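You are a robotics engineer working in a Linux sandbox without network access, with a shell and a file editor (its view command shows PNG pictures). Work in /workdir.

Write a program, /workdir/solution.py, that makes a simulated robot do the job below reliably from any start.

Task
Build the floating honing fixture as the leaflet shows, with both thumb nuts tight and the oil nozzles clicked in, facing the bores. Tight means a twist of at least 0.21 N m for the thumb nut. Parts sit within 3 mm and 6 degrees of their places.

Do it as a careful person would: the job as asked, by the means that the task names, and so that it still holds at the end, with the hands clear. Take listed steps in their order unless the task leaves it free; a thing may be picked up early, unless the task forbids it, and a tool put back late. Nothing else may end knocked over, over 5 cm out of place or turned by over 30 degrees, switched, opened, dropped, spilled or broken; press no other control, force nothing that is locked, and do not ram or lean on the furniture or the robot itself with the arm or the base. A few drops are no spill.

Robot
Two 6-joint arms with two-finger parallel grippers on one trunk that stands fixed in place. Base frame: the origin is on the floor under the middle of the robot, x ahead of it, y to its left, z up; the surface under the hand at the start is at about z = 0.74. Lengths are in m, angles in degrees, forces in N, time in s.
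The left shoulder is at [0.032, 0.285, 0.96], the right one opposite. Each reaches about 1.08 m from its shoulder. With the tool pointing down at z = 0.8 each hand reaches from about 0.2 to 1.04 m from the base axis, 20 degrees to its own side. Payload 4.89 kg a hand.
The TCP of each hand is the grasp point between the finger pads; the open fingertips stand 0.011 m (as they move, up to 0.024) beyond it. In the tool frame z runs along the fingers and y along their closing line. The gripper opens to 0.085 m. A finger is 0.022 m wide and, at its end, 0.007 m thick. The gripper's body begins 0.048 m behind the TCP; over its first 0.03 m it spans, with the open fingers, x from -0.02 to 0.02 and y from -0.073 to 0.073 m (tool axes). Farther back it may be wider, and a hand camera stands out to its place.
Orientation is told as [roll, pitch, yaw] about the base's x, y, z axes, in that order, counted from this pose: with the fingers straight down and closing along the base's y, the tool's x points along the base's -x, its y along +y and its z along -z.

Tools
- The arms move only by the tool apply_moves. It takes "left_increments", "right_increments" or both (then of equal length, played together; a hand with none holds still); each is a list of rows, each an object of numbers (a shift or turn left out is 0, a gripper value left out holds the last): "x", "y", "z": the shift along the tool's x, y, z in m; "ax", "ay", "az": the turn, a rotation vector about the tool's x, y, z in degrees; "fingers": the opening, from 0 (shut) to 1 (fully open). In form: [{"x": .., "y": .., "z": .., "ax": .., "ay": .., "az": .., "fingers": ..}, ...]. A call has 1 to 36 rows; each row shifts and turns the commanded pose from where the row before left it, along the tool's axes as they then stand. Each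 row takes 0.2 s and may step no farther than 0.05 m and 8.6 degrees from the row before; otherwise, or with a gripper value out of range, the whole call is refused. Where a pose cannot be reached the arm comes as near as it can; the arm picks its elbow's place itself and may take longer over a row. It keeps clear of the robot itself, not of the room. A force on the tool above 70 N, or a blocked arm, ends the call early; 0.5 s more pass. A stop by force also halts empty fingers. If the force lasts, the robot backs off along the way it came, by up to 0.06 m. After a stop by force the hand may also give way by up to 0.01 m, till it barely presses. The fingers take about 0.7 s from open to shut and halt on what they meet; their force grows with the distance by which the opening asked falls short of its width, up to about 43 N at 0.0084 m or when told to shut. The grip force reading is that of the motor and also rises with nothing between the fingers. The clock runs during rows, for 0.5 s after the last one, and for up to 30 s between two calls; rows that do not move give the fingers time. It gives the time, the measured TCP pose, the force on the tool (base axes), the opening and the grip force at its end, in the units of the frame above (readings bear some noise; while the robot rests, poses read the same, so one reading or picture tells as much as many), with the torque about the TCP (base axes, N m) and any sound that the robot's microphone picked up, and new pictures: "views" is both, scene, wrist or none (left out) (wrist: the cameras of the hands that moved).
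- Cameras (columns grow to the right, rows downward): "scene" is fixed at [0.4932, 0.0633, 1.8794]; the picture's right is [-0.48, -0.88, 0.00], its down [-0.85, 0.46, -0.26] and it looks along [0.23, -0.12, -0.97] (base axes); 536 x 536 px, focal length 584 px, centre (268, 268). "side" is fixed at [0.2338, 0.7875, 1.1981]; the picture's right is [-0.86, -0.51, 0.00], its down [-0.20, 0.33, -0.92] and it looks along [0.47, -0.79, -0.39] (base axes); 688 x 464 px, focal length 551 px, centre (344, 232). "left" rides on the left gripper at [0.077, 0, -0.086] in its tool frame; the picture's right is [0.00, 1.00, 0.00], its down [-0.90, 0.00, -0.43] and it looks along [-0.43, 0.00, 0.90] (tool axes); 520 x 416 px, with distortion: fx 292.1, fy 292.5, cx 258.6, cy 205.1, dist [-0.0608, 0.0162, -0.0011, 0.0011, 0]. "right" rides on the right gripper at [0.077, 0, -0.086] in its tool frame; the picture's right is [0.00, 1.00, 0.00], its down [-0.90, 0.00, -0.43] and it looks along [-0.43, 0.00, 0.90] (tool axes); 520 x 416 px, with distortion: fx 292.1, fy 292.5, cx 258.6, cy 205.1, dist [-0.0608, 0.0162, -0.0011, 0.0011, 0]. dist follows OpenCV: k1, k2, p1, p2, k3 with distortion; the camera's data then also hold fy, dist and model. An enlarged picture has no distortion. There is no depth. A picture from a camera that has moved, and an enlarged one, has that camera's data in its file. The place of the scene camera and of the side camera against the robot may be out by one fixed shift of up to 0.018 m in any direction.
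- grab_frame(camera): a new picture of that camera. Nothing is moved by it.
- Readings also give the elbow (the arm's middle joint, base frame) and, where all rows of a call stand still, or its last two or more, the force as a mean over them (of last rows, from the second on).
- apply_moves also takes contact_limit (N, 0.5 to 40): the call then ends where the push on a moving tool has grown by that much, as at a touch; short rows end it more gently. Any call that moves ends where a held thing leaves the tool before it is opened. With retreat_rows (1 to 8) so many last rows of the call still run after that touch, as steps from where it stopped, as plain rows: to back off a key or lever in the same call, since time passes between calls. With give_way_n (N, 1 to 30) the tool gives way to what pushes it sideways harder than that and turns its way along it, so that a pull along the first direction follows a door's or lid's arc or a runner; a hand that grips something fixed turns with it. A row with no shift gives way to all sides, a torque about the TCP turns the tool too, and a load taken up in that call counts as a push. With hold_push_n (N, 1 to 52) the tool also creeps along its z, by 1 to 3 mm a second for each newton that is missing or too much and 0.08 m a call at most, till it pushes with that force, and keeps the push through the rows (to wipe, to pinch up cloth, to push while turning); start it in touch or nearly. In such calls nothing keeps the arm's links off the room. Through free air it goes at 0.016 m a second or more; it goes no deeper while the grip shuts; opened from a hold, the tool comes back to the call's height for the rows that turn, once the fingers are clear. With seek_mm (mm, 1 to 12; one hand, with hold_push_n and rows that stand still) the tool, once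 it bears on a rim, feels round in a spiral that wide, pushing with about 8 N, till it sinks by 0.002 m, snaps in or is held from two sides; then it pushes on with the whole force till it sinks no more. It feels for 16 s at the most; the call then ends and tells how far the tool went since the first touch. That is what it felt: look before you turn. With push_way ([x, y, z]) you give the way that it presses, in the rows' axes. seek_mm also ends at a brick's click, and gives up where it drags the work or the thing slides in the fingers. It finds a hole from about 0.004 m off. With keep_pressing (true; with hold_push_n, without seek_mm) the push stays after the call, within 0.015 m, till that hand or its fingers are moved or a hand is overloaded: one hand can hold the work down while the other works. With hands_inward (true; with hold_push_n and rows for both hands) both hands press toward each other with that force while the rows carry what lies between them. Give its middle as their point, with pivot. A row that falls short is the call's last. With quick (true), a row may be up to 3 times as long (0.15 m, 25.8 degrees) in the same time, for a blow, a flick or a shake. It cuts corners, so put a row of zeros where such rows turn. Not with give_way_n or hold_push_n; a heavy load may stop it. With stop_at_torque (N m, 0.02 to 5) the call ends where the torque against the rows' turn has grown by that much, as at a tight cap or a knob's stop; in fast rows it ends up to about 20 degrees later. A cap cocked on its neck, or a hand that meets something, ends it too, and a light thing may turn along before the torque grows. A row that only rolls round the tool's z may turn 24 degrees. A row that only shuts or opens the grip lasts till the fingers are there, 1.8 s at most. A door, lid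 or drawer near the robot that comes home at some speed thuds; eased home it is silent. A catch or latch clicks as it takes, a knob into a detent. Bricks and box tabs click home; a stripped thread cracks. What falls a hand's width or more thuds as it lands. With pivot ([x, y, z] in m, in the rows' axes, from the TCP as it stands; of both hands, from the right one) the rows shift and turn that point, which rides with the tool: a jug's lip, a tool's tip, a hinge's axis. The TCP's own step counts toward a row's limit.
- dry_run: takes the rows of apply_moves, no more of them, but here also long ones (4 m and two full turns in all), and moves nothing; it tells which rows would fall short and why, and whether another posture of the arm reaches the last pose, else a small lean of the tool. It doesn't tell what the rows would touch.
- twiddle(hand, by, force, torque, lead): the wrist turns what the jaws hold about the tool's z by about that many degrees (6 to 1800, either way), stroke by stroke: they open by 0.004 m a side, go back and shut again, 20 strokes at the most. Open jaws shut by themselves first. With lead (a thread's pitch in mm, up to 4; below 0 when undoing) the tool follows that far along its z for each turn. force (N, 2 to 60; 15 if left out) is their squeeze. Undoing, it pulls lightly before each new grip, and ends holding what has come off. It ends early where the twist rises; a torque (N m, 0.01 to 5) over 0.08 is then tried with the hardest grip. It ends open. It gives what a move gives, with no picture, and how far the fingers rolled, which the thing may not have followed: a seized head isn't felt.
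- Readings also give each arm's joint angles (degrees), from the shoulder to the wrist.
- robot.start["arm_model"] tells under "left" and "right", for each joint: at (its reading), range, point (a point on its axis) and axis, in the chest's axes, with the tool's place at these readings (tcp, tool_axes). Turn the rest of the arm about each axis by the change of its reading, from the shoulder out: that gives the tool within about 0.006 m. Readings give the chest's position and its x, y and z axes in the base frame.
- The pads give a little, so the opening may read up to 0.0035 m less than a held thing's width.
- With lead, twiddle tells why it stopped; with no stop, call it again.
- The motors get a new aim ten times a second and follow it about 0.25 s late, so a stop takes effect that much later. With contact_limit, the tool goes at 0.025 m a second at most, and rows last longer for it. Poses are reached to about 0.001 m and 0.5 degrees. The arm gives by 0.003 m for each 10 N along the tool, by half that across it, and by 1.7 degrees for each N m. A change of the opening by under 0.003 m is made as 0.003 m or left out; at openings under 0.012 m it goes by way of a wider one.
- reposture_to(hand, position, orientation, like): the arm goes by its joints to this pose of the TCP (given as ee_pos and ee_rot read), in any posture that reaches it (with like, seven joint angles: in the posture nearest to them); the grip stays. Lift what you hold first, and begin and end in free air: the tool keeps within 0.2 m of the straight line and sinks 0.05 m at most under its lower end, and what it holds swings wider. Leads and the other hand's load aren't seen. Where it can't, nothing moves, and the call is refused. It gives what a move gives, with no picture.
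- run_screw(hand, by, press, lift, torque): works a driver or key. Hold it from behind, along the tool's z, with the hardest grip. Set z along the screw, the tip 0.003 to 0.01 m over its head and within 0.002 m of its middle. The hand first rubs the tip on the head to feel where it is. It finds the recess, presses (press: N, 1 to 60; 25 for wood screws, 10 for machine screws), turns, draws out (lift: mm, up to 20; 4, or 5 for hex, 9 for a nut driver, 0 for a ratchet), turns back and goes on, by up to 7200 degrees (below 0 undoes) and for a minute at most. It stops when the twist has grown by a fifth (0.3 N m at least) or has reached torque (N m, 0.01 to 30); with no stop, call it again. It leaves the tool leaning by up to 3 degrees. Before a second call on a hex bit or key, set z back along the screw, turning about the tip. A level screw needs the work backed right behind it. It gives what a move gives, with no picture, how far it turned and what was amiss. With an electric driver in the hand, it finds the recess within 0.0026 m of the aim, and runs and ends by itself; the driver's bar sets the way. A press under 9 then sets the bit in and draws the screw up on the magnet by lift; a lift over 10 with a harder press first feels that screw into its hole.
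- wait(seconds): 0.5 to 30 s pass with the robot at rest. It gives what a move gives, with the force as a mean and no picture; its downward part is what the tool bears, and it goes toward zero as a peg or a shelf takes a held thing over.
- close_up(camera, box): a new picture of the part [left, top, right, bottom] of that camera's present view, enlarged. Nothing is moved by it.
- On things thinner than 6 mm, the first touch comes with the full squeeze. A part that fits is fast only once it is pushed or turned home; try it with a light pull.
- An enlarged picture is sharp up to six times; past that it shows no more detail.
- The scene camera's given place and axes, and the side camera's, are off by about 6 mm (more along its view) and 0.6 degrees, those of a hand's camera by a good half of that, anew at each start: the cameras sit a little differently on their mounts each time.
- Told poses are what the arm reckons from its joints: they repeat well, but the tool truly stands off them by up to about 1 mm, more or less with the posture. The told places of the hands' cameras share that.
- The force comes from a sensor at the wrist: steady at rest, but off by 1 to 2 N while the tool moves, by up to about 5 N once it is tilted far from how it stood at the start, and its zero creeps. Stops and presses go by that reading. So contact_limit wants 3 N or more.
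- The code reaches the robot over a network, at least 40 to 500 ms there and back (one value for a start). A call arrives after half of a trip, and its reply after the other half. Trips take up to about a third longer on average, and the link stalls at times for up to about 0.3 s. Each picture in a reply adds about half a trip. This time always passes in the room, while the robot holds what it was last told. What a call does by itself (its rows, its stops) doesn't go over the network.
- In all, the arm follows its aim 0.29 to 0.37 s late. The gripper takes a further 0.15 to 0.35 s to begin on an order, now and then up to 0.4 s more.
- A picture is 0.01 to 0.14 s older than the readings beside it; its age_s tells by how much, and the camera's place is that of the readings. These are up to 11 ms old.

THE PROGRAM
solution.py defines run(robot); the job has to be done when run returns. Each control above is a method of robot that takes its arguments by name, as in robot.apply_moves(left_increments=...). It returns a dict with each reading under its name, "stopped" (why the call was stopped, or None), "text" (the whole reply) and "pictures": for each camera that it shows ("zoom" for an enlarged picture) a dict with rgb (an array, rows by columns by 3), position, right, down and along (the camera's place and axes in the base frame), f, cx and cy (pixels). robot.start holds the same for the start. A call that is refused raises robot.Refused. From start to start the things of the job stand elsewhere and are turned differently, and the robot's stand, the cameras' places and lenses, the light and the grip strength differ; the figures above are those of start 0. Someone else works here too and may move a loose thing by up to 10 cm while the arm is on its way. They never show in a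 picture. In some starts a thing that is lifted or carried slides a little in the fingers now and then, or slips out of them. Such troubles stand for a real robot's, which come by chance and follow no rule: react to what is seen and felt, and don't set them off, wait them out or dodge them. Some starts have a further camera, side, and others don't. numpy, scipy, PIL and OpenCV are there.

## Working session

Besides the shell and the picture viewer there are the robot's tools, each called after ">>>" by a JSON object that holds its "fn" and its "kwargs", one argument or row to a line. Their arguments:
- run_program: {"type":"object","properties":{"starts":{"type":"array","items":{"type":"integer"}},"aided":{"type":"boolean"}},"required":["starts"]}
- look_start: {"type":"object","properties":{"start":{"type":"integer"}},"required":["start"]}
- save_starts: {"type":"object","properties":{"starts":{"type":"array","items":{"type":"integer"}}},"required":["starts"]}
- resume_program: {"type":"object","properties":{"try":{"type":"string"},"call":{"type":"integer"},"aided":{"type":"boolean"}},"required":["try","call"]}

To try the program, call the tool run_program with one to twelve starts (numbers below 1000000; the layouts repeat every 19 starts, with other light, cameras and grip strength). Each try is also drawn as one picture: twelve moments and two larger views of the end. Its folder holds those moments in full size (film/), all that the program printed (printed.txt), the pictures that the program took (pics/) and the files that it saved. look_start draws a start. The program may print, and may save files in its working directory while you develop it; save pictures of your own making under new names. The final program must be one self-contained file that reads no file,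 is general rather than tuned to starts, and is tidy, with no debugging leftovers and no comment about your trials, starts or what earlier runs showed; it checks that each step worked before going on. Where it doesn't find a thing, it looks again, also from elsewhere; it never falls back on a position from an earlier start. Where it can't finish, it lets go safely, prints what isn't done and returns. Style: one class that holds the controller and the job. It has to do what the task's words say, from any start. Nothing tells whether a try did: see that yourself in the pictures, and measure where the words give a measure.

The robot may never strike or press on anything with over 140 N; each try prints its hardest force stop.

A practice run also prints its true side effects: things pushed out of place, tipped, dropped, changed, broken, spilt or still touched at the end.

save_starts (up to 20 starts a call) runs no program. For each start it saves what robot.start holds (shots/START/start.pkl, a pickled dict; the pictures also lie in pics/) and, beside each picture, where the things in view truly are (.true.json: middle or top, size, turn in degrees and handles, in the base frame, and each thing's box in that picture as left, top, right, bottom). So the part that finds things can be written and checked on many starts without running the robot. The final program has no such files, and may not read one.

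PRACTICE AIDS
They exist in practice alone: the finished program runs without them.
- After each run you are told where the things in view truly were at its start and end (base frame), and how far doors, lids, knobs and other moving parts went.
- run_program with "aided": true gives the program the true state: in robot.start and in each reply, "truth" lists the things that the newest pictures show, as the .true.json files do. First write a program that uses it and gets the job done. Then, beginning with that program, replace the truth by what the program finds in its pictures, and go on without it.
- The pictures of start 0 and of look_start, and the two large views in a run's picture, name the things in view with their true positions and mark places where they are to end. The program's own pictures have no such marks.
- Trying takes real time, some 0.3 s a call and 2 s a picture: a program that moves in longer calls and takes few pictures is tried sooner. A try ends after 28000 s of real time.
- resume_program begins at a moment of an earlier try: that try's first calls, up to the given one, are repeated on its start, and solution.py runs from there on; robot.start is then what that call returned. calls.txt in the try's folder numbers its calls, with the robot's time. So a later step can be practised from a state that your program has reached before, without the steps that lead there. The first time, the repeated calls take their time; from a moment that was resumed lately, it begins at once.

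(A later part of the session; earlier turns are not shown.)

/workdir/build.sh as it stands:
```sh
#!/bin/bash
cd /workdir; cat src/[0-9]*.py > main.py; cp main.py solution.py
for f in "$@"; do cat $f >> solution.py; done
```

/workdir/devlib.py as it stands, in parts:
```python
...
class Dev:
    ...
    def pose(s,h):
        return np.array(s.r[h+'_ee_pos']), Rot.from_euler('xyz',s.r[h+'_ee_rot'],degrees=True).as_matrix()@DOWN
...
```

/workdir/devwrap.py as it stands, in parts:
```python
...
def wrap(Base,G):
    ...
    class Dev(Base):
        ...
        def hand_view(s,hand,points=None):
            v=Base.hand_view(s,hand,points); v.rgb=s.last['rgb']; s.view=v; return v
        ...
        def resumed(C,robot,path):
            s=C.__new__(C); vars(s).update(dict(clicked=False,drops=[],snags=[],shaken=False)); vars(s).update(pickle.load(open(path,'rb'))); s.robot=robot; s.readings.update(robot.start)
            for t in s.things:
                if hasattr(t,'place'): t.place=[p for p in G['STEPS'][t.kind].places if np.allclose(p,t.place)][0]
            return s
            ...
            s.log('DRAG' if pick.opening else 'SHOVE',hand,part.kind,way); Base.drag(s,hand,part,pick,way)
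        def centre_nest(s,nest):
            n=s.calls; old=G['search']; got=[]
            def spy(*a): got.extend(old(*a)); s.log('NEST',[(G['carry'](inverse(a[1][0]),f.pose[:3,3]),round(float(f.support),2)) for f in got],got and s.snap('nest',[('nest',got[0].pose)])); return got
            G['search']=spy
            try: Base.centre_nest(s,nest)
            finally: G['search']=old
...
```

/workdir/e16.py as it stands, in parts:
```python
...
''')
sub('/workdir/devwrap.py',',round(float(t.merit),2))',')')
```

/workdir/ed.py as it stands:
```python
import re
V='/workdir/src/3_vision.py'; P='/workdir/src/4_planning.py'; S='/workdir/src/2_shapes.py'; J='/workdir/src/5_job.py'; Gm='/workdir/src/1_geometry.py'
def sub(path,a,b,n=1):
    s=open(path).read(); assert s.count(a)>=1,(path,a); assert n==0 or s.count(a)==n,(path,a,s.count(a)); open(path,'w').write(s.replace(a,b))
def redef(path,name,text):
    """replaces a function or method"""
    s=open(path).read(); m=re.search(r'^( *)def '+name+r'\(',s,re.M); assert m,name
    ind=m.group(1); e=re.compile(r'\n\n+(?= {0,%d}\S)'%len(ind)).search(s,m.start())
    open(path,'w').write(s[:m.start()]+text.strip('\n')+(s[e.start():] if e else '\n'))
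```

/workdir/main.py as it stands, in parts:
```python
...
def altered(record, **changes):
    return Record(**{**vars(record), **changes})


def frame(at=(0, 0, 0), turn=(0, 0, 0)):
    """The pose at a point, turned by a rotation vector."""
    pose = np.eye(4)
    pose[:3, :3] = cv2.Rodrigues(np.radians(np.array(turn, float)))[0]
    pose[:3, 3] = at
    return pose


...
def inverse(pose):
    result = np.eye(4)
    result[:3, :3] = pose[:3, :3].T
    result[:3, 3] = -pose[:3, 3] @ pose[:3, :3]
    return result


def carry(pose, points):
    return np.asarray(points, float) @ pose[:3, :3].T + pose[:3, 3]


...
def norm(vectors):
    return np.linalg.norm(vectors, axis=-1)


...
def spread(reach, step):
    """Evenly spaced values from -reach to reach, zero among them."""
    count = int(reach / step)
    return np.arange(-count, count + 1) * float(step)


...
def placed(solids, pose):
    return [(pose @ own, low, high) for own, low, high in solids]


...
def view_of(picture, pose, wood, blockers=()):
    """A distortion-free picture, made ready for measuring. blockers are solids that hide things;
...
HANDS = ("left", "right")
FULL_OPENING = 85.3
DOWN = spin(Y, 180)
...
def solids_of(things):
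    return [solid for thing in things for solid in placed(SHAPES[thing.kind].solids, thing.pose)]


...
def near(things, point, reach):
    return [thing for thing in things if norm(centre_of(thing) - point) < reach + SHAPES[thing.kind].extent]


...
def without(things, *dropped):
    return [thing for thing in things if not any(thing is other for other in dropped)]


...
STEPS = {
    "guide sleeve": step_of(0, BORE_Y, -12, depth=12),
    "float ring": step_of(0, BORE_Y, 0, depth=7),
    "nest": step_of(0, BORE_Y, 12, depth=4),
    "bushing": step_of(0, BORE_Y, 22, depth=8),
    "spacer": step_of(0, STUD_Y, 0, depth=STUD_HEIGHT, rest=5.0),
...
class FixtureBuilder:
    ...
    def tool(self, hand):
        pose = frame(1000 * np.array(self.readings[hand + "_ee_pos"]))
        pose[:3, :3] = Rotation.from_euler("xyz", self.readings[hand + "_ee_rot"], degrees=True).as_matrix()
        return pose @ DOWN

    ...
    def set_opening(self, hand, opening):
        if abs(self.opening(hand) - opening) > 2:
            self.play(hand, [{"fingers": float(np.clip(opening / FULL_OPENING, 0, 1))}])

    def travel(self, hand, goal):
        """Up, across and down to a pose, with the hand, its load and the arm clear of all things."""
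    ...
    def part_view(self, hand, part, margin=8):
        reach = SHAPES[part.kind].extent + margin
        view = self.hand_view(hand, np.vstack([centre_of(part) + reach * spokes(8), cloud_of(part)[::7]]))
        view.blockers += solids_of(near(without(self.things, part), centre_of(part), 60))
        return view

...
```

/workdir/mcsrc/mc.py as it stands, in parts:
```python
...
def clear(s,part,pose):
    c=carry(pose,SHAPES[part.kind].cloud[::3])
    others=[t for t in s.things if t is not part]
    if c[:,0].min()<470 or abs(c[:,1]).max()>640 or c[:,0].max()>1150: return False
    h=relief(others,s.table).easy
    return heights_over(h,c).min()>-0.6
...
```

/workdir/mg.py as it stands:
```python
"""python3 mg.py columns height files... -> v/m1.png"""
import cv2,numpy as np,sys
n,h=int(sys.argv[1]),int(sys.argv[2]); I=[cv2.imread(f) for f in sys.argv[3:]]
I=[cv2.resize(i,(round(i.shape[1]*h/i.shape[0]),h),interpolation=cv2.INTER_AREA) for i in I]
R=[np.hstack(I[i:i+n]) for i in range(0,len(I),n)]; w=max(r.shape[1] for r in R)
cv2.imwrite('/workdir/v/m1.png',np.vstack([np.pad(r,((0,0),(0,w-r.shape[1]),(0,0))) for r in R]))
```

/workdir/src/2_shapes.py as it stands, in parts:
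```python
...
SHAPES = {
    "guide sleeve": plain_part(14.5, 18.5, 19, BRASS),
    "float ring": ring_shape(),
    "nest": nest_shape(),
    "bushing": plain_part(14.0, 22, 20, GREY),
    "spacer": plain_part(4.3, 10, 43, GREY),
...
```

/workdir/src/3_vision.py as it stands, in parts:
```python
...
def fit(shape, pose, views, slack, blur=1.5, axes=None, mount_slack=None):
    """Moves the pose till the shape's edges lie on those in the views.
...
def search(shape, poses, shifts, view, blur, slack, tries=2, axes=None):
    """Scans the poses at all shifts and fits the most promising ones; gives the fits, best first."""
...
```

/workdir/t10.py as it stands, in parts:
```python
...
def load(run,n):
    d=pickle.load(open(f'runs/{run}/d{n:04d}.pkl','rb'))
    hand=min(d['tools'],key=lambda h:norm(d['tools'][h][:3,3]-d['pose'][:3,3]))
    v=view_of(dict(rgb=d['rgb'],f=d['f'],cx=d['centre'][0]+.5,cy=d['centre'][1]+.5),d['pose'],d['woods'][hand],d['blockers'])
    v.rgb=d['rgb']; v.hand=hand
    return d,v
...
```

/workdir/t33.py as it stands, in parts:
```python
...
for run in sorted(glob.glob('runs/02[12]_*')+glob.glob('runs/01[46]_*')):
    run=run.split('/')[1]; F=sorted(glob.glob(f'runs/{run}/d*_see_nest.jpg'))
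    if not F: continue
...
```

```bash
cd /workdir; sed -n 1,402p src/3_vision.py
```

```text
# ---------------------------------------------------------------------------------------------
# Pictures
# ---------------------------------------------------------------------------------------------


def told_pose(picture):
    pose = frame(1000 * np.asarray(picture["position"]))
    axes = np.column_stack([picture["right"], picture["down"], picture["along"]])
    pose[:3, :3] = Rotation.from_matrix(axes).as_matrix()
    return pose


def mosaic(tiles):
    """One picture from equally enlarged parts of a camera's view."""
    centre = np.max([(tile["cx"], tile["cy"]) for tile in tiles], axis=0)
    corners = np.rint([centre - (tile["cx"], tile["cy"]) for tile in tiles]).astype(int)
    height, width = tiles[0]["rgb"].shape[:2]
    rgb = np.zeros((corners[:, 1].max() + height, corners[:, 0].max() + width, 3), np.uint8)
    for tile, (left, top) in zip(tiles, corners):
        rgb[top:top + height, left:left + width] = tile["rgb"]
    return dict(tiles[0], rgb=rgb, cx=centre[0], cy=centre[1])


def chroma_of(rgb):
    """Log ratios red to green and green to blue: they change little with shade and exposure."""
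    logs = np.log(cv2.GaussianBlur(rgb.astype(np.float32), (0, 0), 0.8) + 4)
    return np.dstack([logs[..., 0] - logs[..., 1], logs[..., 1] - logs[..., 2]])


def wood_chroma(rgb):
    """The commonest warm chroma in a picture that shows much of the bench."""
    values = chroma_of(rgb)[rgb.max(2) < 250]
    values = values[values[:, 1] > np.percentile(values[:, 1], 90) - 0.1]
    return np.median(values, axis=0)


def colours_of(rgb, wood):
    """Colour flags for each pixel; glare may be either metal."""
    red, yellow = np.moveaxis(chroma_of(rgb) - wood, 2, 0)
    tests = [(red < -0.33) & (yellow < -0.36),
             (red > 0.3) & (red > 0.85 * yellow),
             (yellow > 0.14) | (yellow - red > 0.19),
             red + yellow < -0.24,
             (abs(red) < 0.12) & (abs(yellow) < 0.16)]
    flags, green = np.select(tests, [BLUE, ORANGE, BRASS, GREY, WOOD], OTHER), rgb[..., 1]
    glare = green > np.clip(1.35 * np.median(np.append(green[flags == WOOD], 255)), 205, 238)
    return (flags | (BRASS | GREY) * glare).astype(np.uint8)


def has_colour(view, points, colours):
    return pixel_values(view.colours, project(view, points), OTHER) & colours > 0


def colour_match(view, points, colours):
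    """Like has_colour, but brass that shines in the colour of the wood counts for something."""
    seen = pixel_values(view.colours, project(view, points), OTHER)
    return np.maximum(seen & colours > 0, 0.4 * ((seen == WOOD) & (colours == BRASS)))


def view_of(picture, pose, wood, blockers=()):
    """A distortion-free picture, made ready for measuring. blockers are solids that hide things;
    noise is the slope of tone that the camera's grain alone makes at each pixel."""
    logs = np.log(cv2.GaussianBlur(picture["rgb"].astype(np.float32), (0, 0), 0.6) + 12)
    tone = logs @ np.array([[0.33, 1.6, 0], [0.34, -1.6, 1.2], [0.33, 0, -1.2]], np.float32)
    level = np.exp(cv2.GaussianBlur(tone[..., 0], (0, 0), 2))
    noise = np.median(norm(tone[::4, 2:] - tone[::4, :-2]) / 2 * level[::4, 1:-1]) / level
    return Record(pose=pose, f=picture["f"], centre=np.array([picture["cx"], picture["cy"]]) - 0.5,
                  tone=tone, noise=noise, colours=colours_of(picture["rgb"], wood), blockers=list(blockers),
                  claimed=np.zeros(logs.shape[:2], np.uint8), grains={})


def project(view, points):
    local = carry(inverse(view.pose), points)
    return view.centre + view.f * local[..., :2] / np.maximum(local[..., 2:], 1.0)


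def in_picture(view, pixels, margin=1):
    height, width = view.colours.shape
    return ((pixels >= margin) & (pixels < (width - 1 - margin, height - 1 - margin))).all(-1)


def pixel_values(image, pixels, fill):
    """The image's values at the nearest pixels, and fill outside it."""
    column, row = np.moveaxis(np.rint(pixels).astype(int), -1, 0)
    inside = (column >= 0) & (row >= 0) & (column < image.shape[1]) & (row < image.shape[0])
    values = image[row * inside, column * inside]
    values[~inside] = fill
    return values


def pixel_size(view, point):
    return max(carry(inverse(view.pose), point)[2], 1.0) / view.f


def unhidden(points, eye, solids):
    """Which of the points are seen from the eye, past the solids."""
    ways, lengths = unit(eye - points), np.minimum(norm(eye - points) - 25, 400)
    gone, seen = np.full(len(points), 1.0), np.ones(len(points), bool)
    for _ in range(24):
        open_rays = np.flatnonzero(seen & (gone < lengths))
        if not len(open_rays):
            break
        gaps = distance(solids, points[open_rays] + gone[open_rays, None] * ways[open_rays])
        seen[open_rays] = gaps > -0.6
        gone[open_rays] += np.maximum(gaps, 0) + 1.2
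    return seen


def facing_edges(shape, pose, eye):
    """Points and tangents, in the base frame, of the edges and outlines that face the eye."""
    eye = carry(inverse(pose), eye)
    sight = unit(eye - shape.edges[:, :3])
    facing = np.maximum((sight * shape.edges[:, 6:9]).sum(1), (sight * shape.edges[:, 9:]).sum(1)) > 0.05
    edges = [shape.edges[facing]]
    for start, end, first, last in shape.rods:
        axis = unit(np.subtract(end, start))
        across = eye - start - np.dot(eye - start, axis) * axis
        if norm(across) > 1.3 * max(first, last):
            cosine = max(first, last) / norm(across)
            for side in (-1, 1):
                out = cosine * unit(across) + side * np.sqrt(1 - cosine ** 2) * np.cross(axis, unit(across))
                edges.append(line(start + first * out, end + last * out, out, out, 1.5))
    edges = np.vstack(edges)
    return carry(pose, edges[:, :3]), edges[:, 3:6] @ pose[:3, :3].T


def facing_skin(shape, pose, eye):
    """Skin points that show their own colour, and not the mirrored table, with these colours."""
    points, normals = carry(pose, shape.skin[:, :3]), shape.skin[:, 3:6] @ pose[:3, :3].T
    sight = unit(eye - points)
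    cosine = (sight * normals).sum(1)
    shown = (cosine > 0.3) & (2 * cosine * normals[:, 2] - sight[:, 2] > -0.2)
    return points[shown], shape.skin[shown, 6].astype(np.uint8)


def picture_normals(view, points, tangents):
    ways = unit(project(view, points + 0.1 * tangents) - project(view, points))
    return np.column_stack([-ways[:, 1], ways[:, 0]])


def grain_of(view, pixels):
    """Edge directions, as doubled angles, of the picture shrunk by about that many pixels."""
    level = max(0, round(2 * np.log2(pixels)))
    if level not in view.grains:
        scale = 2 ** (-level / 2)
        small = cv2.resize(view.tone, None, fx=scale, fy=scale, interpolation=cv2.INTER_AREA)
        du, dv = (cv2.Sobel(small, cv2.CV_32F, *order, scale=1 / 8) for order in ((1, 0), (0, 1)))
        uu, uv, vv = (du * du).sum(2), (du * dv).sum(2), (dv * dv).sum(2)
        fresh = 1 - cv2.resize(view.claimed.astype(np.float32), small.shape[1::-1], interpolation=cv2.INTER_AREA)
        doubled = np.dstack([uu - vv, 2 * uv]) * (fresh / (uu + vv + 0.08 ** 2))[..., None]
        view.grains[level] = cv2.GaussianBlur(doubled, (0, 0), 0.6), scale
    return view.grains[level]


def scan(shape, pose, shifts, view, blur):
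    """How well the shape matches the picture at each shift of the pose, to within about blur."""
    eye = view.pose[:3, 3]
    centred = shifted(pose, shifts.mean(0))
    shifts = (shifts - shifts.mean(0))[:, None]
    points, tangents = (part[::1 + len(part) // 200] for part in facing_edges(shape, centred, eye))
    skin, colours = (part[::1 + len(part) // 100] for part in facing_skin(shape, centred, eye))
    if not len(points) or not len(skin):
        return np.zeros(len(shifts))
    nu, nv = picture_normals(view, points, tangents).T
    grain, scale = grain_of(view, blur / pixel_size(view, centred[:3, 3]))
    seen = pixel_values(grain, (project(view, points + shifts) + 0.5) * scale - 0.5, 0)
    lined_up = (seen[..., 0] * (nu * nu - nv * nv) + seen[..., 1] * 2 * nu * nv).mean(1)
    coloured = colour_match(view, skin + shifts, colours).mean(1)
    return np.maximum(lined_up, 0) * (0.15 + 0.85 * coloured)


def visible_edges(shape, pose, view):
    """Points and tangents, in the shape's frame, of the edges that the view can show."""
    points, tangents = facing_edges(shape, pose, view.pose[:3, 3])
    pixels = project(view, points)
    keep = in_picture(view, pixels, 3) & (pixel_values(view.claimed, pixels, 0) == 0)
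    keep[keep] = unhidden(points[keep], view.pose[:3, 3], placed(shape.solids, pose) + view.blockers)
    return carry(inverse(pose), points[keep]), tangents[keep] @ pose[:3, :3]


def edge_offsets(view, points, tangents, width, faint=0.06):
    """For each model point: its picture normal, the pixels along it to the edges within about
    width pixels, and how much to trust that. An edge whose slope is just faint counts half."""
    normals = picture_normals(view, points, tangents)
    step = max(0.5, width / 3)
    ticks = spread(2.5 * width + 3 * step, step)
    pixels = project(view, points)
    taps = (pixels[:, None] + ticks[:, None] * normals[:, None]).astype(np.float32)
    sideways = (normals[:, None, ::-1] * (1, -1)).astype(np.float32)
    tone = sum(cv2.remap(view.tone, taps + k * sideways, None, cv2.INTER_LINEAR, borderMode=cv2.BORDER_REPLICATE)
               for k in (-1.5, 0, 1.5)) / 3
    slope = norm(tone[:, 2:] - tone[:, :-2]) / min(2 * step, 2.5)
    before, peak, after = slope[:, :-2], slope[:, 1:-1], slope[:, 2:]
    is_peak = (peak > before) & (peak >= after)
    places = ticks[2:-2] + step * is_peak * (after - before) / np.maximum(4 * peak - 2 * before - 2 * after, 1e-6)
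    power = np.maximum(peak ** 2 - (1.5 * pixel_values(view.noise, pixels, 0)[:, None]) ** 2, 0)
    weights = is_peak * power / (power + faint ** 2) * np.exp(-0.5 * (places / width) ** 2)
    total = weights.sum(1)
    return normals, (weights * places).sum(1) / (total + 1e-9), total / (total + 0.25)


def fit(shape, pose, views, slack, blur=1.5, axes=None, mount_slack=None):
    """Moves the pose till the shape's edges lie on those in the views.

    slack tells how far it may be off, along and about the axes (its own if left out). With
    mount_slack, one common error of the views' cameras is fitted as well, and taken out of them.
    """
    axes = (pose if axes is None else axes)[:3, :3]
    stiffness = 1 / np.concatenate([slack, mount_slack or [1e-4] * 6]) ** 2
    start, pivot, cameras = pose, carry(pose, shape.middle), [view.pose for view in views]
    finest = [max(0.9 * pixel_size(view, pivot), 0.15) for view in views]
    change = np.zeros(12)
    for stage, width in enumerate(np.geomspace(blur, min(*finest, blur), 6)):
        if stage % 3 == 0:
            models = [visible_edges(shape, pose, view) for view in views]
        for _ in range(3):
            matrix, pull = np.diag(stiffness), -stiffness * change
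            for view, (points, tangents), fine in zip(views, models, finest):
                if len(points):
                    points, tangents = carry(pose, points), tangents @ pose[:3, :3].T
                    pixels = max(width, fine) / pixel_size(view, pivot)
                    normals, offsets, trust = edge_offsets(view, points, tangents, pixels)
                    local = carry(inverse(view.pose), points)
                    depth = local[:, 2:]
                    sight = np.hstack([normals, -(normals * local[:, :2]).sum(1)[:, None] / depth]) * view.f / depth
                    push = sight @ view.pose[:3, :3].T @ axes
                    arm = (points - carry(pose, shape.middle)) @ axes
                    rates = np.hstack([push, np.radians(np.cross(arm, push)),
                                       -sight, -np.radians(np.cross(local, sight))])
                    weighted = rates.T * trust / (2 * pixels) ** 2
                    matrix += weighted @ rates
                    pull += 1.4 * weighted @ offsets
            change += np.linalg.solve(matrix, pull)
            pose = shifted(turned_about(start, axes @ change[3:6], pivot), axes @ change[:3])
            if mount_slack:
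                for view, camera in zip(views, cameras):
                    view.pose = camera @ frame(change[6:9], change[9:])
    return Record(pose=pose, mount=frame(change[6:9], change[9:]), **judge(shape, pose, views))


def judge(shape, pose, views):
    """The shares of the visible edges and skin that the views bear out, and of the edges in sight."""
    trusts, matches, facing = [[0.0]], [[False]], 1
    for view in views:
        eye = view.pose[:3, 3]
        points, tangents = visible_edges(shape, pose, view)
        facing += len(facing_edges(shape, pose, eye)[0])
        if len(points):
            width = max(0.7, 0.2 / pixel_size(view, pose[:3, 3]))
            trusts.append(edge_offsets(view, carry(pose, points), tangents @ pose[:3, :3].T, width)[2])
        skin, colours = facing_skin(shape, pose, eye)
        keep = in_picture(view, project(view, skin)) & unhidden(skin, eye, placed(shape.solids, pose) + view.blockers)
        matches.append(colour_match(view, skin[keep], colours[keep]))
    trusts = np.concatenate(trusts)
    support, colour = np.mean(trusts) / 0.8, np.mean(np.concatenate(matches))
    return dict(support=support, colour=colour, sight=len(trusts) / facing, merit=support * (0.3 + 0.7 * colour))


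def search(shape, poses, shifts, view, blur, slack, tries=2, axes=None):
    """Scans the poses at all shifts and fits the most promising ones; gives the fits, best first."""
    if not len(shifts):
        return []
    scores = np.zeros((len(poses), len(shifts)))
    cell = max(60, 0.2 * norm(view.pose[:3, 3] - shifts.mean(0) - poses[0][:3, 3]))
    cells = np.unique((shifts - shifts.min(0)) // cell, axis=0, return_inverse=True)[1]
    for index in range(cells.max() + 1):
        scores[:, cells == index] = [scan(shape, pose, shifts[cells == index], view, blur) for pose in poses]
    fits, least = [], 0.35 * scores.max()
    while len(fits) < tries and scores.max() > least:
        which, where = np.unravel_index(scores.argmax(), scores.shape)
        fits.append(fit(shape, shifted(poses[which], shifts[where]), [view], slack, blur, axes))
        alike = [norm(turn_of(inverse(poses[which]) @ pose)) < 20 for pose in poses]
        scores[np.ix_(alike, norm(shifts - shifts[where]) < 4 * blur)] = 0
    return sorted(fits, key=lambda result: -result.merit)


def spots_of(view, colour, area, lift, radius, least):
    """The points of the area over which, at that lift, the colour has at least that share."""
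    if not len(area):
        return area
    size = 1 + 2 * int(radius / pixel_size(view, area.mean(0)))
    shares = cv2.blur((view.colours & colour > 0).astype(np.float32), (size, size))
    return area[pixel_values(shares, project(view, area + lift * Z), 0) > least]


def blank(view, cloud, shape):
    """Wipes a shape's colours from the view where its cloud lies, so that they are not found twice."""
    pixels = project(view, cloud)
    column, row = np.rint(pixels[in_picture(view, pixels)]).astype(int).T
    mask = np.zeros_like(view.colours)
    mask[row, column] = np.bitwise_or.reduce(shape.skin[:, 6].astype(np.uint8))
    size = 1 + 2 * int(1.5 / pixel_size(view, cloud.mean(0)))
    view.colours &= ~cv2.dilate(mask, np.ones((size, size)))


def claim(view, shapes_and_poses, margin):
    """Marks the edges of known things in the view, so that they bear out nothing else."""
    claimed = view.claimed.copy()
    for shape, pose in shapes_and_poses:
        points, tangents = visible_edges(shape, pose, view)
        ends = [project(view, carry(pose, points + side * 2 * tangents)) for side in (-1, 1)]
        thickness = int(np.clip(2 * margin / pixel_size(view, pose[:3, 3]), 2, 60))
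        cv2.polylines(claimed, list(np.rint(np.stack(ends, 1)).astype(np.int32)), False, 1, thickness)
    view.claimed, view.grains = claimed, {}


def turn_to_marks(shape, pose, view):
    """Turns a round part about its axis till its tabs, marks or slots match."""
    width = max(0.8, 0.3 / pixel_size(view, pose[:3, 3]))
    on_top = carry(inverse(pose), view.pose[:3, 3])[2] > 0
    marks = Record(edges=np.vstack([mark for mark in shape.marks if (mark[0, 2] > 0) == on_top]), rods=())

    def score(turned):
        points, tangents = facing_edges(marks, turned, view.pose[:3, 3])
        radial = abs((unit(np.cross(pose[:3, 2], points - pose[:3, 3])) * tangents).sum(1)) < 0.7
        if not radial.any():
            return 0.0
        trust = edge_offsets(view, points, tangents, width, faint=0.3)[2]
        return np.mean(trust[radial]) * np.mean(trust)

    return max((pose @ spin(Z, angle) for angle in np.arange(0, 180, 1.5)), key=score)


def turn_to_spout(pose, view):
    """Turns a nozzle about its axis till its spout matches: finely where it is seen from beyond
    its head, and else only if the spout is clearly elsewhere."""
    def spouts_at(angles):
        spouts = np.array([carry(spin(Z, angle), SHAPES["nozzle"].spout) for angle in angles])
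        return spouts, has_colour(view, carry(pose, spouts), ORANGE)

    eye = carry(inverse(pose), view.pose[:3, 3])
    angles = spread(40, 0.5)
    shares = spouts_at(angles)[1].mean(1)
    if eye[2] > 92 + 2 * abs(eye[1]) and shares.max() > 0.45:
        return pose @ spin(Z, np.median(angles[shares >= 0.85 * shares.max()]))
    angles = np.arange(0, 360, 15)
    spouts, orange = spouts_at(angles)
    telling = norm(np.cross(spouts - 83 * Z, unit(eye - 83 * Z))) > 10
    telling[telling] = unhidden(carry(pose, spouts[telling]), view.pose[:3, 3], view.blockers)
    scores = (telling * (2 * orange - 1)).mean(1) + 0.01 * spouts.mean(1) @ pose[2, :3]
    return pose if scores[0] > scores.max() - 0.6 else pose @ spin(Z, angles[scores.argmax()])


def laid(shape, pose):
    """The pose moved so that the shape is over the origin and rests on z = 0."""
    return shifted(pose, -carry(pose, shape.middle) * (1, 1, 0) - carry(pose, shape.cloud)[:, 2].min() * Z)


def resting_poses(kind, manner):
    """The ways in which a part is on a flat top: "standing" as it is laid out, "lying" on any of
    its sides, or "leaning" on something."""
    shape = SHAPES[kind]
    if kind == "nozzle":
        pitches, step = ((-35, -15, 15, 35), 9) if manner == "leaning" else ((0,), 6)
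        return [frame(8 * Z, yaw * Z) @ spin(X, pitch) @ side @ frame(-83 * Z)
                for side, pitch, yaw in product(NOZZLE_SIDES, pitches, range(0, 360, step))]
    if kind == "bridge":
        leans = [(8, 0), (16, 0), (0, 25), (0, 55), (14, 45), (14, -45)] if manner == "leaning" else [(0, 0)]
        poses = [spin(Z, yaw) @ spin(X, pitch) @ spin(Y, roll)
                 for pitch, roll in leans for yaw in range(0, 360 if pitch or roll else 180, 4)]
    else:
        tilts = {"standing": (0,), "lying": (0, 90, 180), "leaning": (17, 34, 51, 70, 110, 135, 160)}[manner]
        poses = [spin(Z, yaw) @ spin(X, tilt) for tilt in tilts if tilt <= 90 or kind in ONE_WAY_UP
                 for yaw in np.linspace(0, 360, 1 + int(25 * np.sin(np.radians(tilt))), endpoint=False)]
    return [laid(shape, pose) for pose in poses]


def find_parts(kind, view, area, manner):
    """Fits of all that looks like a part of this kind on the area, a set of points 2 mm apart."""
    shape, poses = unmarked(SHAPES[kind]), resting_poses(kind, manner)
    if kind == "bridge" or manner == "leaning":
        area = area[((area[:, :2] - area[0, :2]) % 4 == 0).all(1)]
    if kind == "bridge":
        return search(shape, poses, spots_of(view, BLUE, area, 12, 45, 0.3), view, 5.0, [8, 8, 12, 12, 15, 5], 3)
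    if kind == "nozzle":
        fits = search(shape, poses, spots_of(view, ORANGE, area, 8, 5, 0.7), view, 3.0, [5, 5, 5, 6, 6, 12], 6)
        in_holes = [frame(-6 * Z, yaw * Z) for yaw in range(0, 360, 12)]
        spots = spots_of(view, ORANGE, area[area[:, 2] > area[:, 2].min() + 9], 80, 5, 0.7)
        return fits + search(shape, in_holes, spots, view, 3.0, [4, 4, 3, 2, 2, 8])
    spots = spots_of(view, shape.colour, area, shape.height / 2, shape.radius, 0.15 if manner == "standing" else 0.06)
    blur, slack = (3.0, [4, 4, 3, 9, 9, 4]) if manner == "leaning" else (2.0, [3, 3, 2, 4, 4, 4])
    return search(shape, poses, spots, view, blur, slack, 6)


def find_again(kind, view, pose):
    """Fits of a part that is somewhere near a pose, however it may lie."""
    shape = unmarked(SHAPES[kind])
    anchor = 83 * Z if kind == "nozzle" else shape.middle
    poses = resting_poses(kind, "lying") + resting_poses(kind, "leaning")
    poses = [shifted(each, carry(pose, anchor) - carry(each, anchor)) for each in poses]
    shifts = grid(spread(28, 3.5), spread(28, 3.5), (-24, -12, 0, 12, 24, 36))
    if kind in ("nozzle", "bridge"):
        shifts = shifts[has_colour(view, carry(pose, anchor) + shifts, shape.colour)]
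    fits = search(shape, poses, shifts, view, 3.5, [4, 4, 8, 10, 10, 10], 8, np.eye(4))
    return [fit(shape, found.pose, [view], [2, 2, 4, 5, 5, 5], 1.5, np.eye(4)) for found in fits[:4]]


def find_plate(view, table):
    area = grid(range(480, 1100, 5), range(-450, 451, 5), (table + PLATE_HEIGHT,))
    return search(SHAPES["plate"], [spin(Z, yaw) for yaw in spread(60, 4)], spots_of(view, GREY, area, 0, 50, 0.6),
                  view, 5.0, [8, 8, 15, 0.5, 0.5, 4], 3)
```

```bash
cd /workdir; rm -rf src_v7; cp -r src src_v7; python3 - <<'EOF'
from ed import *
redef(J,'inspect_plate','''
    def inspect_plate(self, hand):
        """Measures the plate anew for this arm as it now stands."""
        view, hold, others = self.hand_view(hand), self.holds[hand], without(self.things, self.plate)
        if hold:
            view.blockers += placed(SHAPES[hold.part.kind].solids, self.tool(hand) @ hold.grip)
            others = without(others, hold.part)
        view.blockers += solids_of(near(others, self.plate.pose[:3, 3], 140))
        found = fit(SHAPES["plate"], self.plate_poses[hand], [view], [0.8, 0.8, 0.01, 0.01, 0.01, 0.1], 1.2)
        return found.pose if found.support > 0.5 else self.plate_poses[hand]

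    def inspect_float(self, hand, nest):
        """How far a nest has floated along its slots, as seen from the front; None if that is not clear."""
        self.travel(hand, self.plate_poses[hand] @ nest.place @ frame((-25, 0, 85)) @ DOWN)
        self.set_opening(hand, FULL_OPENING)
        seat, view = self.inspect_plate(hand) @ nest.place, self.part_view(hand, nest, 14)
        view.blockers = [solid for solid in view.blockers if norm(solid[0][:2, 3] - nest.pose[:2, 3]) > 1]
        shifts = spread(12, 1)[:, None] * seat[:3, 0]
        fits = search(SHAPES["nest"], [seat], shifts, view, 1.0, [2, 0.5, 0.3, 0.3, 0.3, 0.3], 3)
        return carry(inverse(seat), fits[0].pose[:3, 3])[0] if fits and fits[0].merit > 0.4 else None
''')
EOF
python3 - <<'EOF'
import re
s=open('/workdir/devwrap.py').read()
s=s.replace("def centre_nest(s,nest):\n            n=s.calls;","def inspect_float(s,hand,nest):\n            n=s.calls;").replace("try: Base.centre_nest(s,nest)","try: return Base.inspect_float(s,hand,nest)").replace("round(float(f.support),2)) for f in got]","round(float(f.support),2),round(float(f.merit),2)) for f in got]")
open('/workdir/devwrap.py','w').write(s)
EOF
cat > tail_nest.py <<'EOF'

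import sys,time,pickle,os,traceback; sys.path.insert(0,'/workdir')
from devwrap import wrap
def run(robot):
    Dev=wrap(FixtureBuilder,globals())
    path=min(open('/workdir/resume.txt').read().split(),key=lambda p:abs(pickle.load(open(p,'rb'))['readings']['t']-robot.start['t']))
    job=Dev.resumed(robot,path)
    for hand in ('right','left'):
      for nest in job.things:
        if nest.kind=='nest' and not nest.loose:
            print(hand,nest.place[1,3],job.inspect_float(hand,nest))
EOF
ls runs/026_start203/ck*.pkl | sed 's#^#/workdir/#' > resume.txt; ./build.sh tail_nest.py
```

```text
(no output)
```

>>> {"fn": "resume_program", "kwargs": {
  "try": "026_start203",
  "call": 343
}}

```text
start 203: the program ran to its end; ended at 723 s after 21 calls; force stops 0; side effects: none; picture: runs/029_start203/film.png
truly, at the start (base frame, m): bronze guide sleeve middle [0.724, -0.105, 0.749], turned 29.0 degrees; brass float ring middle [0.934, 0.004, 0.748], turned -65.0 degrees; black nest middle [0.626, 0.283, 0.749], turned 72.0 degrees; raw bushing middle [0.712, -0.403, 0.75], turned -54.0 degrees; spacer sleeve middle [0.845, -0.53, 0.761], turned 102.0 degrees; bronze guide sleeve middle [0.97, -0.116, 0.749], turned 154.0 degrees; brass float ring middle [0.826, 0.406, 0.748], turned 146.0 degrees; black nest middle [0.766, 0.096, 0.749], turned 55.0 degrees; raw bushing middle [0.869, -0.47, 0.75], turned 31.0 degrees; spacer sleeve middle [0.89, -0.211, 0.761], turned -146.0 degrees; blue clamp bridge middle [0.967, 0.124, 0.762], turned -90.0 degrees; thumb nut middle [0.786, -0.546, 0.75], turned 70.0 degrees; oil nozzle middle [0.632, -0.209, 0.745], turned -104.0 degrees; thumb nut middle [0.81, -0.336, 0.75], turned 116.0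 degrees; oil nozzle middle [0.949, -0.232, 0.745], turned 14.0 degrees
truly, at the end (base frame, m): brass float ring middle [0.81, -0.137, 0.768], turned -90.0 degrees; black nest middle [0.808, -0.063, 0.781], turned 0.0 degrees; raw bushing middle [0.808, -0.063, 0.792], turned -53.0 degrees; spacer sleeve middle [0.81, -0.193, 0.781], turned 71.0 degrees; bronze guide sleeve middle [0.81, -0.063, 0.757], turned -161.0 degrees; brass float ring middle [0.81, -0.063, 0.768], turned 90.0 degrees; black nest middle [0.809, -0.137, 0.781], turned 0.0 degrees; raw bushing middle [0.809, -0.137, 0.792], turned 31.0 degrees; spacer sleeve middle [0.81, -0.008, 0.781], turned -146.0 degrees; blue clamp bridge middle [0.81, -0.1, 0.809], turned -90.0 degrees; thumb nut middle [0.786, -0.546, 0.75], turned 70.0 degrees; oil nozzle middle [0.632, -0.209, 0.745], turned -104.0 degrees; thumb nut middle [0.721, -0.296, 0.75], turned 115.0 degrees; oil nozzle middle [0.949, -0.232, 0.745], turned 14.0 degrees; leaflet middle [1.144, -0.144, 0.873], turned -86.0 degrees
right -37.0 None
right 37.0 -1.6808380237514484
left -37.0 -0.21139035009866802
left 37.0 -1.653492167812601
```

>>> {"fn": "resume_program", "kwargs": {
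  "try": "026_start203",
  "call": 324
}}

```text
start 203: the program ran to its end; ended at 687 s after 19 calls; force stops 0; side effects: none; picture: runs/030_start203/film.png
truly, at the start (base frame, m): bronze guide sleeve middle [0.724, -0.105, 0.749], turned 29.0 degrees; brass float ring middle [0.934, 0.004, 0.748], turned -65.0 degrees; black nest middle [0.626, 0.283, 0.749], turned 72.0 degrees; raw bushing middle [0.712, -0.403, 0.75], turned -54.0 degrees; spacer sleeve middle [0.845, -0.53, 0.761], turned 102.0 degrees; bronze guide sleeve middle [0.97, -0.116, 0.749], turned 154.0 degrees; brass float ring middle [0.826, 0.406, 0.748], turned 146.0 degrees; black nest middle [0.766, 0.096, 0.749], turned 55.0 degrees; raw bushing middle [0.869, -0.47, 0.75], turned 31.0 degrees; spacer sleeve middle [0.89, -0.211, 0.761], turned -146.0 degrees; blue clamp bridge middle [0.967, 0.124, 0.762], turned -90.0 degrees; thumb nut middle [0.786, -0.546, 0.75], turned 70.0 degrees; oil nozzle middle [0.632, -0.209, 0.745], turned -104.0 degrees; thumb nut middle [0.81, -0.336, 0.75], turned 116.0 degrees; oil nozzle middle [0.949, -0.232, 0.745], turned 14.0 degrees
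truly, at the end (base frame, m): brass float ring middle [0.81, -0.137, 0.768], turned -90.0 degrees; black nest middle [0.81, -0.063, 0.781], turned 0.0 degrees; raw bushing middle [0.81, -0.063, 0.792], turned -53.0 degrees; spacer sleeve middle [0.81, -0.193, 0.781], turned 71.0 degrees; bronze guide sleeve middle [0.81, -0.063, 0.757], turned -161.0 degrees; brass float ring middle [0.81, -0.063, 0.768], turned 90.0 degrees; black nest middle [0.81, -0.137, 0.781], turned 0.0 degrees; raw bushing middle [0.81, -0.137, 0.792], turned 31.0 degrees; spacer sleeve middle [0.81, -0.008, 0.781], turned -146.0 degrees; blue clamp bridge middle [0.81, -0.1, 0.809], turned -90.0 degrees; thumb nut middle [0.786, -0.546, 0.75], turned 70.0 degrees; oil nozzle middle [0.632, -0.209, 0.745], turned -104.0 degrees; thumb nut middle [0.721, -0.296, 0.75], turned 115.0 degrees; oil nozzle middle [0.949, -0.232, 0.745], turned 14.0 degrees; leaflet middle [1.144, -0.144, 0.873], turned -86.0 degrees
right -37.0 0.23004153678027706
right 37.0 0.19370422768042772
left -37.0 None
left 37.0 0.34254332465002335
```

```bash
cd /workdir; grep -E "NEST|plate" runs/029_start203/log.txt runs/030_start203/log.txt | cut -c1-260; python3 mg.py 4 330 runs/029_start203/d*nest.jpg runs/030_start203/d*nest.jpg
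```

```text
runs/029_start203/log.txt:[328 694s] plate [ 0.  -0.1  0. ][ 0.  0. -0.] sup=0.96 col=0.99 sig=0.17 mer=0.95
runs/029_start203/log.txt:[329 694s] NEST [(array([-8.5, -0.1,  0. ]), 0.3, 0.28), (array([-3.3, -0.3, -0. ]), 0.29, 0.24), (array([11.6, -0. , -0. ]), 0.78, 0.23)] sup=0.30 col=0.88 sig=0.43 mer=0.28
runs/029_start203/log.txt:[333 699s] plate [ 0.2 -0.1  0. ][-0.  0. -0.] sup=0.96 col=0.99 sig=0.17 mer=0.96
runs/029_start203/log.txt:[334 699s] NEST [(array([-1.7,  0. ,  0. ]), 0.76, 0.51), (array([-8.6, -0.1,  0. ]), 0.31, 0.3), (array([10.4,  0.2, -0. ]), 0.9, 0.27)] sup=0.76 col=0.53 sig=0.31 mer=0.51
runs/029_start203/log.txt:[339 716s] plate [-0.   0.3 -0. ][-0. -0.  0.] sup=0.88 col=0.99 sig=0.17 mer=0.87
runs/029_start203/log.txt:[340 716s] NEST [(array([-0.2,  0.1,  0. ]), 0.74, 0.5), (array([-7.7, -0.3, -0. ]), 0.29, 0.28), (array([12.4, -0.1,  0. ]), 0.9, 0.27)] sup=0.74 col=0.53 sig=0.29 mer=0.50
runs/029_start203/log.txt:[344 722s] plate [ 0.1  0.  -0. ][ 0. -0. -0.] sup=0.89 col=0.99 sig=0.17 mer=0.89
runs/029_start203/log.txt:[345 722s] NEST [(array([-1.7,  0.1,  0. ]), 0.72, 0.47), (array([-8.6, -0.2, -0. ]), 0.3, 0.3), (array([10.7, -0. , -0. ]), 0.91, 0.27)] sup=0.72 col=0.50 sig=0.30 mer=0.47
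runs/030_start203/log.txt:[327 658s] plate [-0.1  0.2  0. ][ 0.  0. -0.] sup=0.96 col=0.99 sig=0.17 mer=0.95
runs/030_start203/log.txt:[328 658s] NEST [(array([ 0.2, -0. ,  0. ]), 0.77, 0.52), (array([-4.3, -0.2, -0. ]), 0.41, 0.4), (array([12.7, -0.1,  0. ]), 0.89, 0.27)] sup=0.77 col=0.53 sig=0.29 mer=0.52
runs/030_start203/log.txt:[332 664s] plate [ 0.  -0.2  0. ][-0.  0. -0.] sup=0.96 col=0.99 sig=0.17 mer=0.96
runs/030_start203/log.txt:[333 664s] NEST [(array([0.2, 0.4, 0. ]), 0.75, 0.54), (array([12.7,  0.1,  0. ]), 0.89, 0.27), (array([-10.9,  -0.1,   0. ]), 0.26, 0.21)] sup=0.75 col=0.60 sig=0.29 mer=0.54
runs/030_start203/log.txt:[338 681s] plate [-0.1 -0.1 -0. ][ 0.  0. -0.] sup=0.91 col=0.99 sig=0.17 mer=0.90
runs/030_start203/log.txt:[339 681s] NEST [(array([-6.8, -0. , -0. ]), 0.3, 0.28), (array([-1.9,  0.2, -0.1]), 0.3, 0.24), (array([13.4,  0.1,  0. ]), 0.78, 0.23)] sup=0.30 col=0.92 sig=0.40 mer=0.28
runs/030_start203/log.txt:[342 685s] plate [0. 0. 0.][-0.  0.  0.] sup=0.88 col=0.99 sig=0.17 mer=0.88
runs/030_start203/log.txt:[343 685s] NEST [(array([0.3, 0.5, 0. ]), 0.74, 0.5), (array([-3.9, -0.4, -0. ]), 0.31, 0.29), (array([13.,  0.,  0.]), 0.77, 0.23)] sup=0.74 col=0.53 sig=0.26 mer=0.50
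```

View /workdir/v/m1.png

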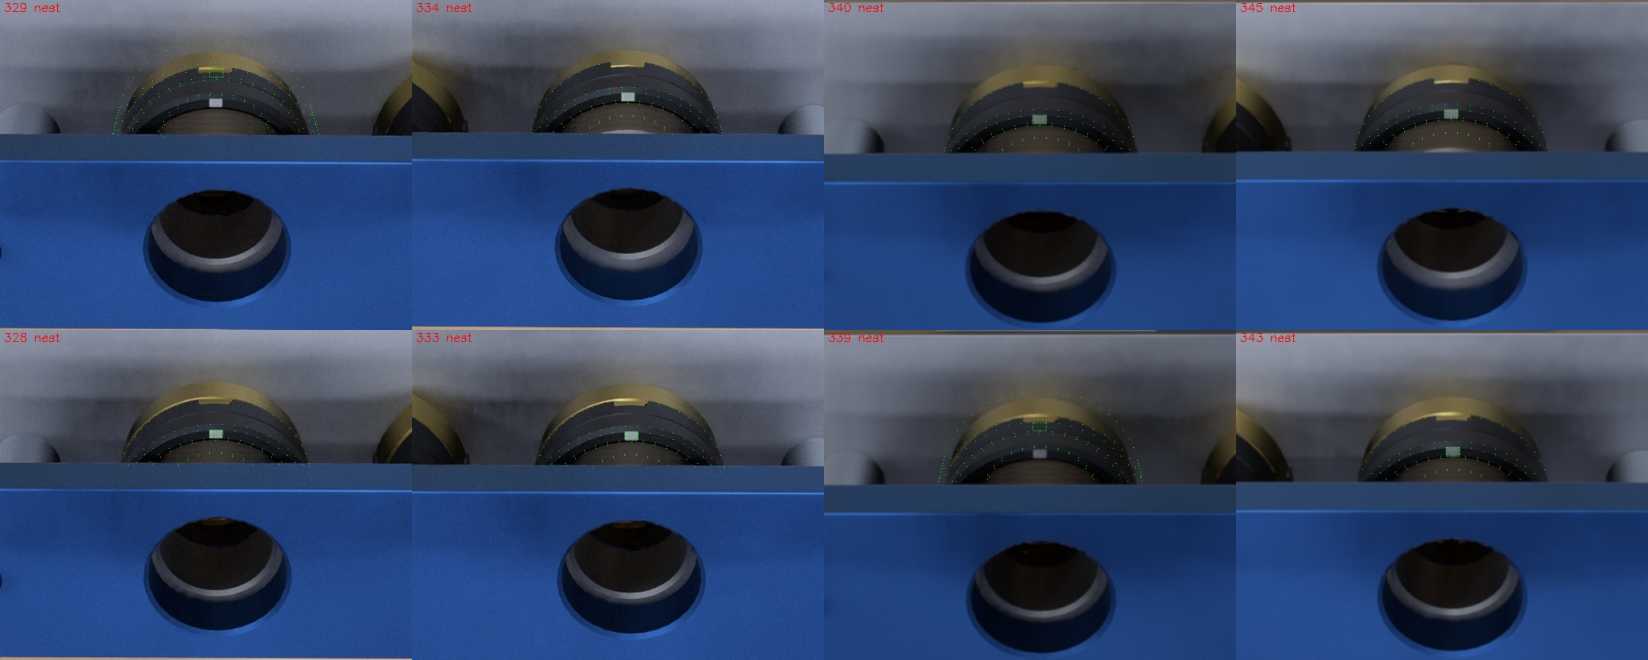

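```bash
cd /workdir; grep -n -A6 -E "^def (without|near|solids_of|lies_on)" src/4_planning.py; sed -n 440,465p src/4_planning.py; cat > t30.py <<'EOF'
import glob,pickle,time
from main import *
for d in ('029','030'):
  for f in sorted(glob.glob(f'runs/{d}_start203/d*_nest.jpg')):
    D=pickle.load(open(f.replace('_nest.jpg','.pkl'),'rb'))
    P=pickle.load(open(f.replace('_nest.jpg','.pkl').replace(f[-13:-9],'%04d'%(int(f[-13:-9])-1)),'rb'))
    hand=min(HANDS,key=lambda h:norm(D['tools'][h][:3,3]-D['pose'][:3,3]))
    view=view_of(dict(rgb=D['rgb'],f=D['f'],cx=D['centre'][0]+.5,cy=D['centre'][1]+.5),D['pose'],D['woods'][hand],D['blockers'])
    plate=P['items'][0][1]; seat=min((plate@p for p in STEPS['nest'].places),key=lambda s:abs(s[1,3]-D['items'][0][1][1,3]))
    shape=altered(SHAPES['nest'],solids=SHAPES['nest'].solids+placed(SHAPES['bushing'].solids,frame(10*Z)))
    t=time.time()
    fits=[fit(shape,seat@frame(s*X),[view],[2,.5,.3,.3,.3,.3],1.0) for s in spread(12,2)]
    fits.sort(key=lambda f:-f.merit)
    print(f[-13:-9],hand,'%.1fs'%(time.time()-t),[(round(carry(inverse(seat),f.pose[:3,3])[0],1),round(f.merit,2)) for f in fits[:6]])
EOF
python3 t30.py | sed 's/np.float64//g'
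```

```text
291:def solids_of(things):
292-    return [solid for thing in things for solid in placed(SHAPES[thing.kind].solids, thing.pose)]
293-
294-
295-def cloud_of(thing):
296-    return carry(thing.pose, SHAPES[thing.kind].cloud)
297-
--
303:def near(things, point, reach):
304-    return [thing for thing in things if norm(centre_of(thing) - point) < reach + SHAPES[thing.kind].extent]
305-
306-
307-def gap_between(thing, other):
308-    return distance(solids_of([thing]), cloud_of(other)[::9]).min()
309-
--
311:def without(things, *dropped):
312-    return [thing for thing in things if not any(thing is other for other in dropped)]
313-
314-
315:def lies_on(upper, lower):
316-    """Whether the lower thing could not be lifted without the upper one."""
317-    solids, cloud = solids_of([lower]), cloud_of(upper)[::3]
318-    cloud = cloud[distance(solids, cloud) > 1.5]
319-    return sum((distance(solids, cloud - drop * Z) < -0.5).sum() for drop in (6, 12, 24, 48, 64, 80)) > 12
320-
321-
# ---------------------------------------------------------------------------------------------
# The leaflet's steps. depth: how far a part goes in after it meets the work. rest: how far above
# its seat it may come to rest when it has gone in. play: how far off its top may then seem to be.
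# ---------------------------------------------------------------------------------------------


def step_of(x, y, z, depth, rest=3.0, play=2.8, yaw=0, gap=16):
    places = [frame((x, side, z), yaw * Z) for side in sorted({y, -y})]
    return Record(places=places, depth=depth, rest=rest, play=play, hover=depth + gap)


STEPS = {
    "guide sleeve": step_of(0, BORE_Y, -12, depth=12),
    "float ring": step_of(0, BORE_Y, 0, depth=7),
    "nest": step_of(0, BORE_Y, 12, depth=4),
    "bushing": step_of(0, BORE_Y, 22, depth=8),
    "spacer": step_of(0, STUD_Y, 0, depth=STUD_HEIGHT, rest=5.0),
    "bridge": step_of(0, 0, 43, depth=STUD_HEIGHT - 43),
    "thumb nut": step_of(0, STUD_Y, 55, depth=STUD_HEIGHT - 55, rest=9.3),
    "nozzle": step_of(NOZZLE_X, BORE_Y, -10, depth=10, rest=7.7, play=9.0, yaw=180, gap=40),
}


def twins(kind, pose):
    """The poses in which a part looks as it does in this one."""
    return [pose @ spin(Z, turn) for turn in range(0, 360, SYMMETRY.get(kind, 15))]
0329 right 0.8s [((-0.4), (0.77)), ((-0.5), (0.77)), ((-0.5), (0.76)), ((-4.5), (0.34)), ((-4.4), (0.3)), ((-7.5), (0.29))]
0334 right 0.8s [((-1.7), (0.66)), ((-1.7), (0.66)), ((7.7), (0.34)), ((-4.3), (0.32)), ((-4.3), (0.29)), ((-9.1), (0.28))]
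0340 left 0.8s [((-0.2), (0.75)), ((-0.2), (0.75)), ((-0.2), (0.75)), ((-2.5), (0.27)), ((-4.3), (0.27)), ((12.4), (0.27))]
0345 left 0.8s [((-1.6), (0.75)), ((-1.7), (0.75)), ((7.9), (0.29)), ((-4.1), (0.28)), ((-4.2), (0.27)), ((10.6), (0.27))]
0328 right 0.8s [((0.2), (0.77)), ((0.2), (0.77)), ((0.2), (0.77)), ((-4.3), (0.36)), ((-4.3), (0.35)), ((-7.0), (0.3))]
0333 right 0.8s [((0.2), (0.76)), ((0.2), (0.76)), ((0.2), (0.76)), ((-4.3), (0.35)), ((-4.3), (0.35)), ((-7.1), (0.32))]
0339 left 0.8s [((0.5), (0.73)), ((0.5), (0.72)), ((0.5), (0.72)), ((-3.4), (0.28)), ((-6.7), (0.27)), ((-6.7), (0.27))]
0343 left 0.8s [((0.3), (0.73)), ((0.3), (0.73)), ((0.3), (0.73)), ((-3.6), (0.28)), ((-7.1), (0.27)), ((-7.0), (0.26))]
```

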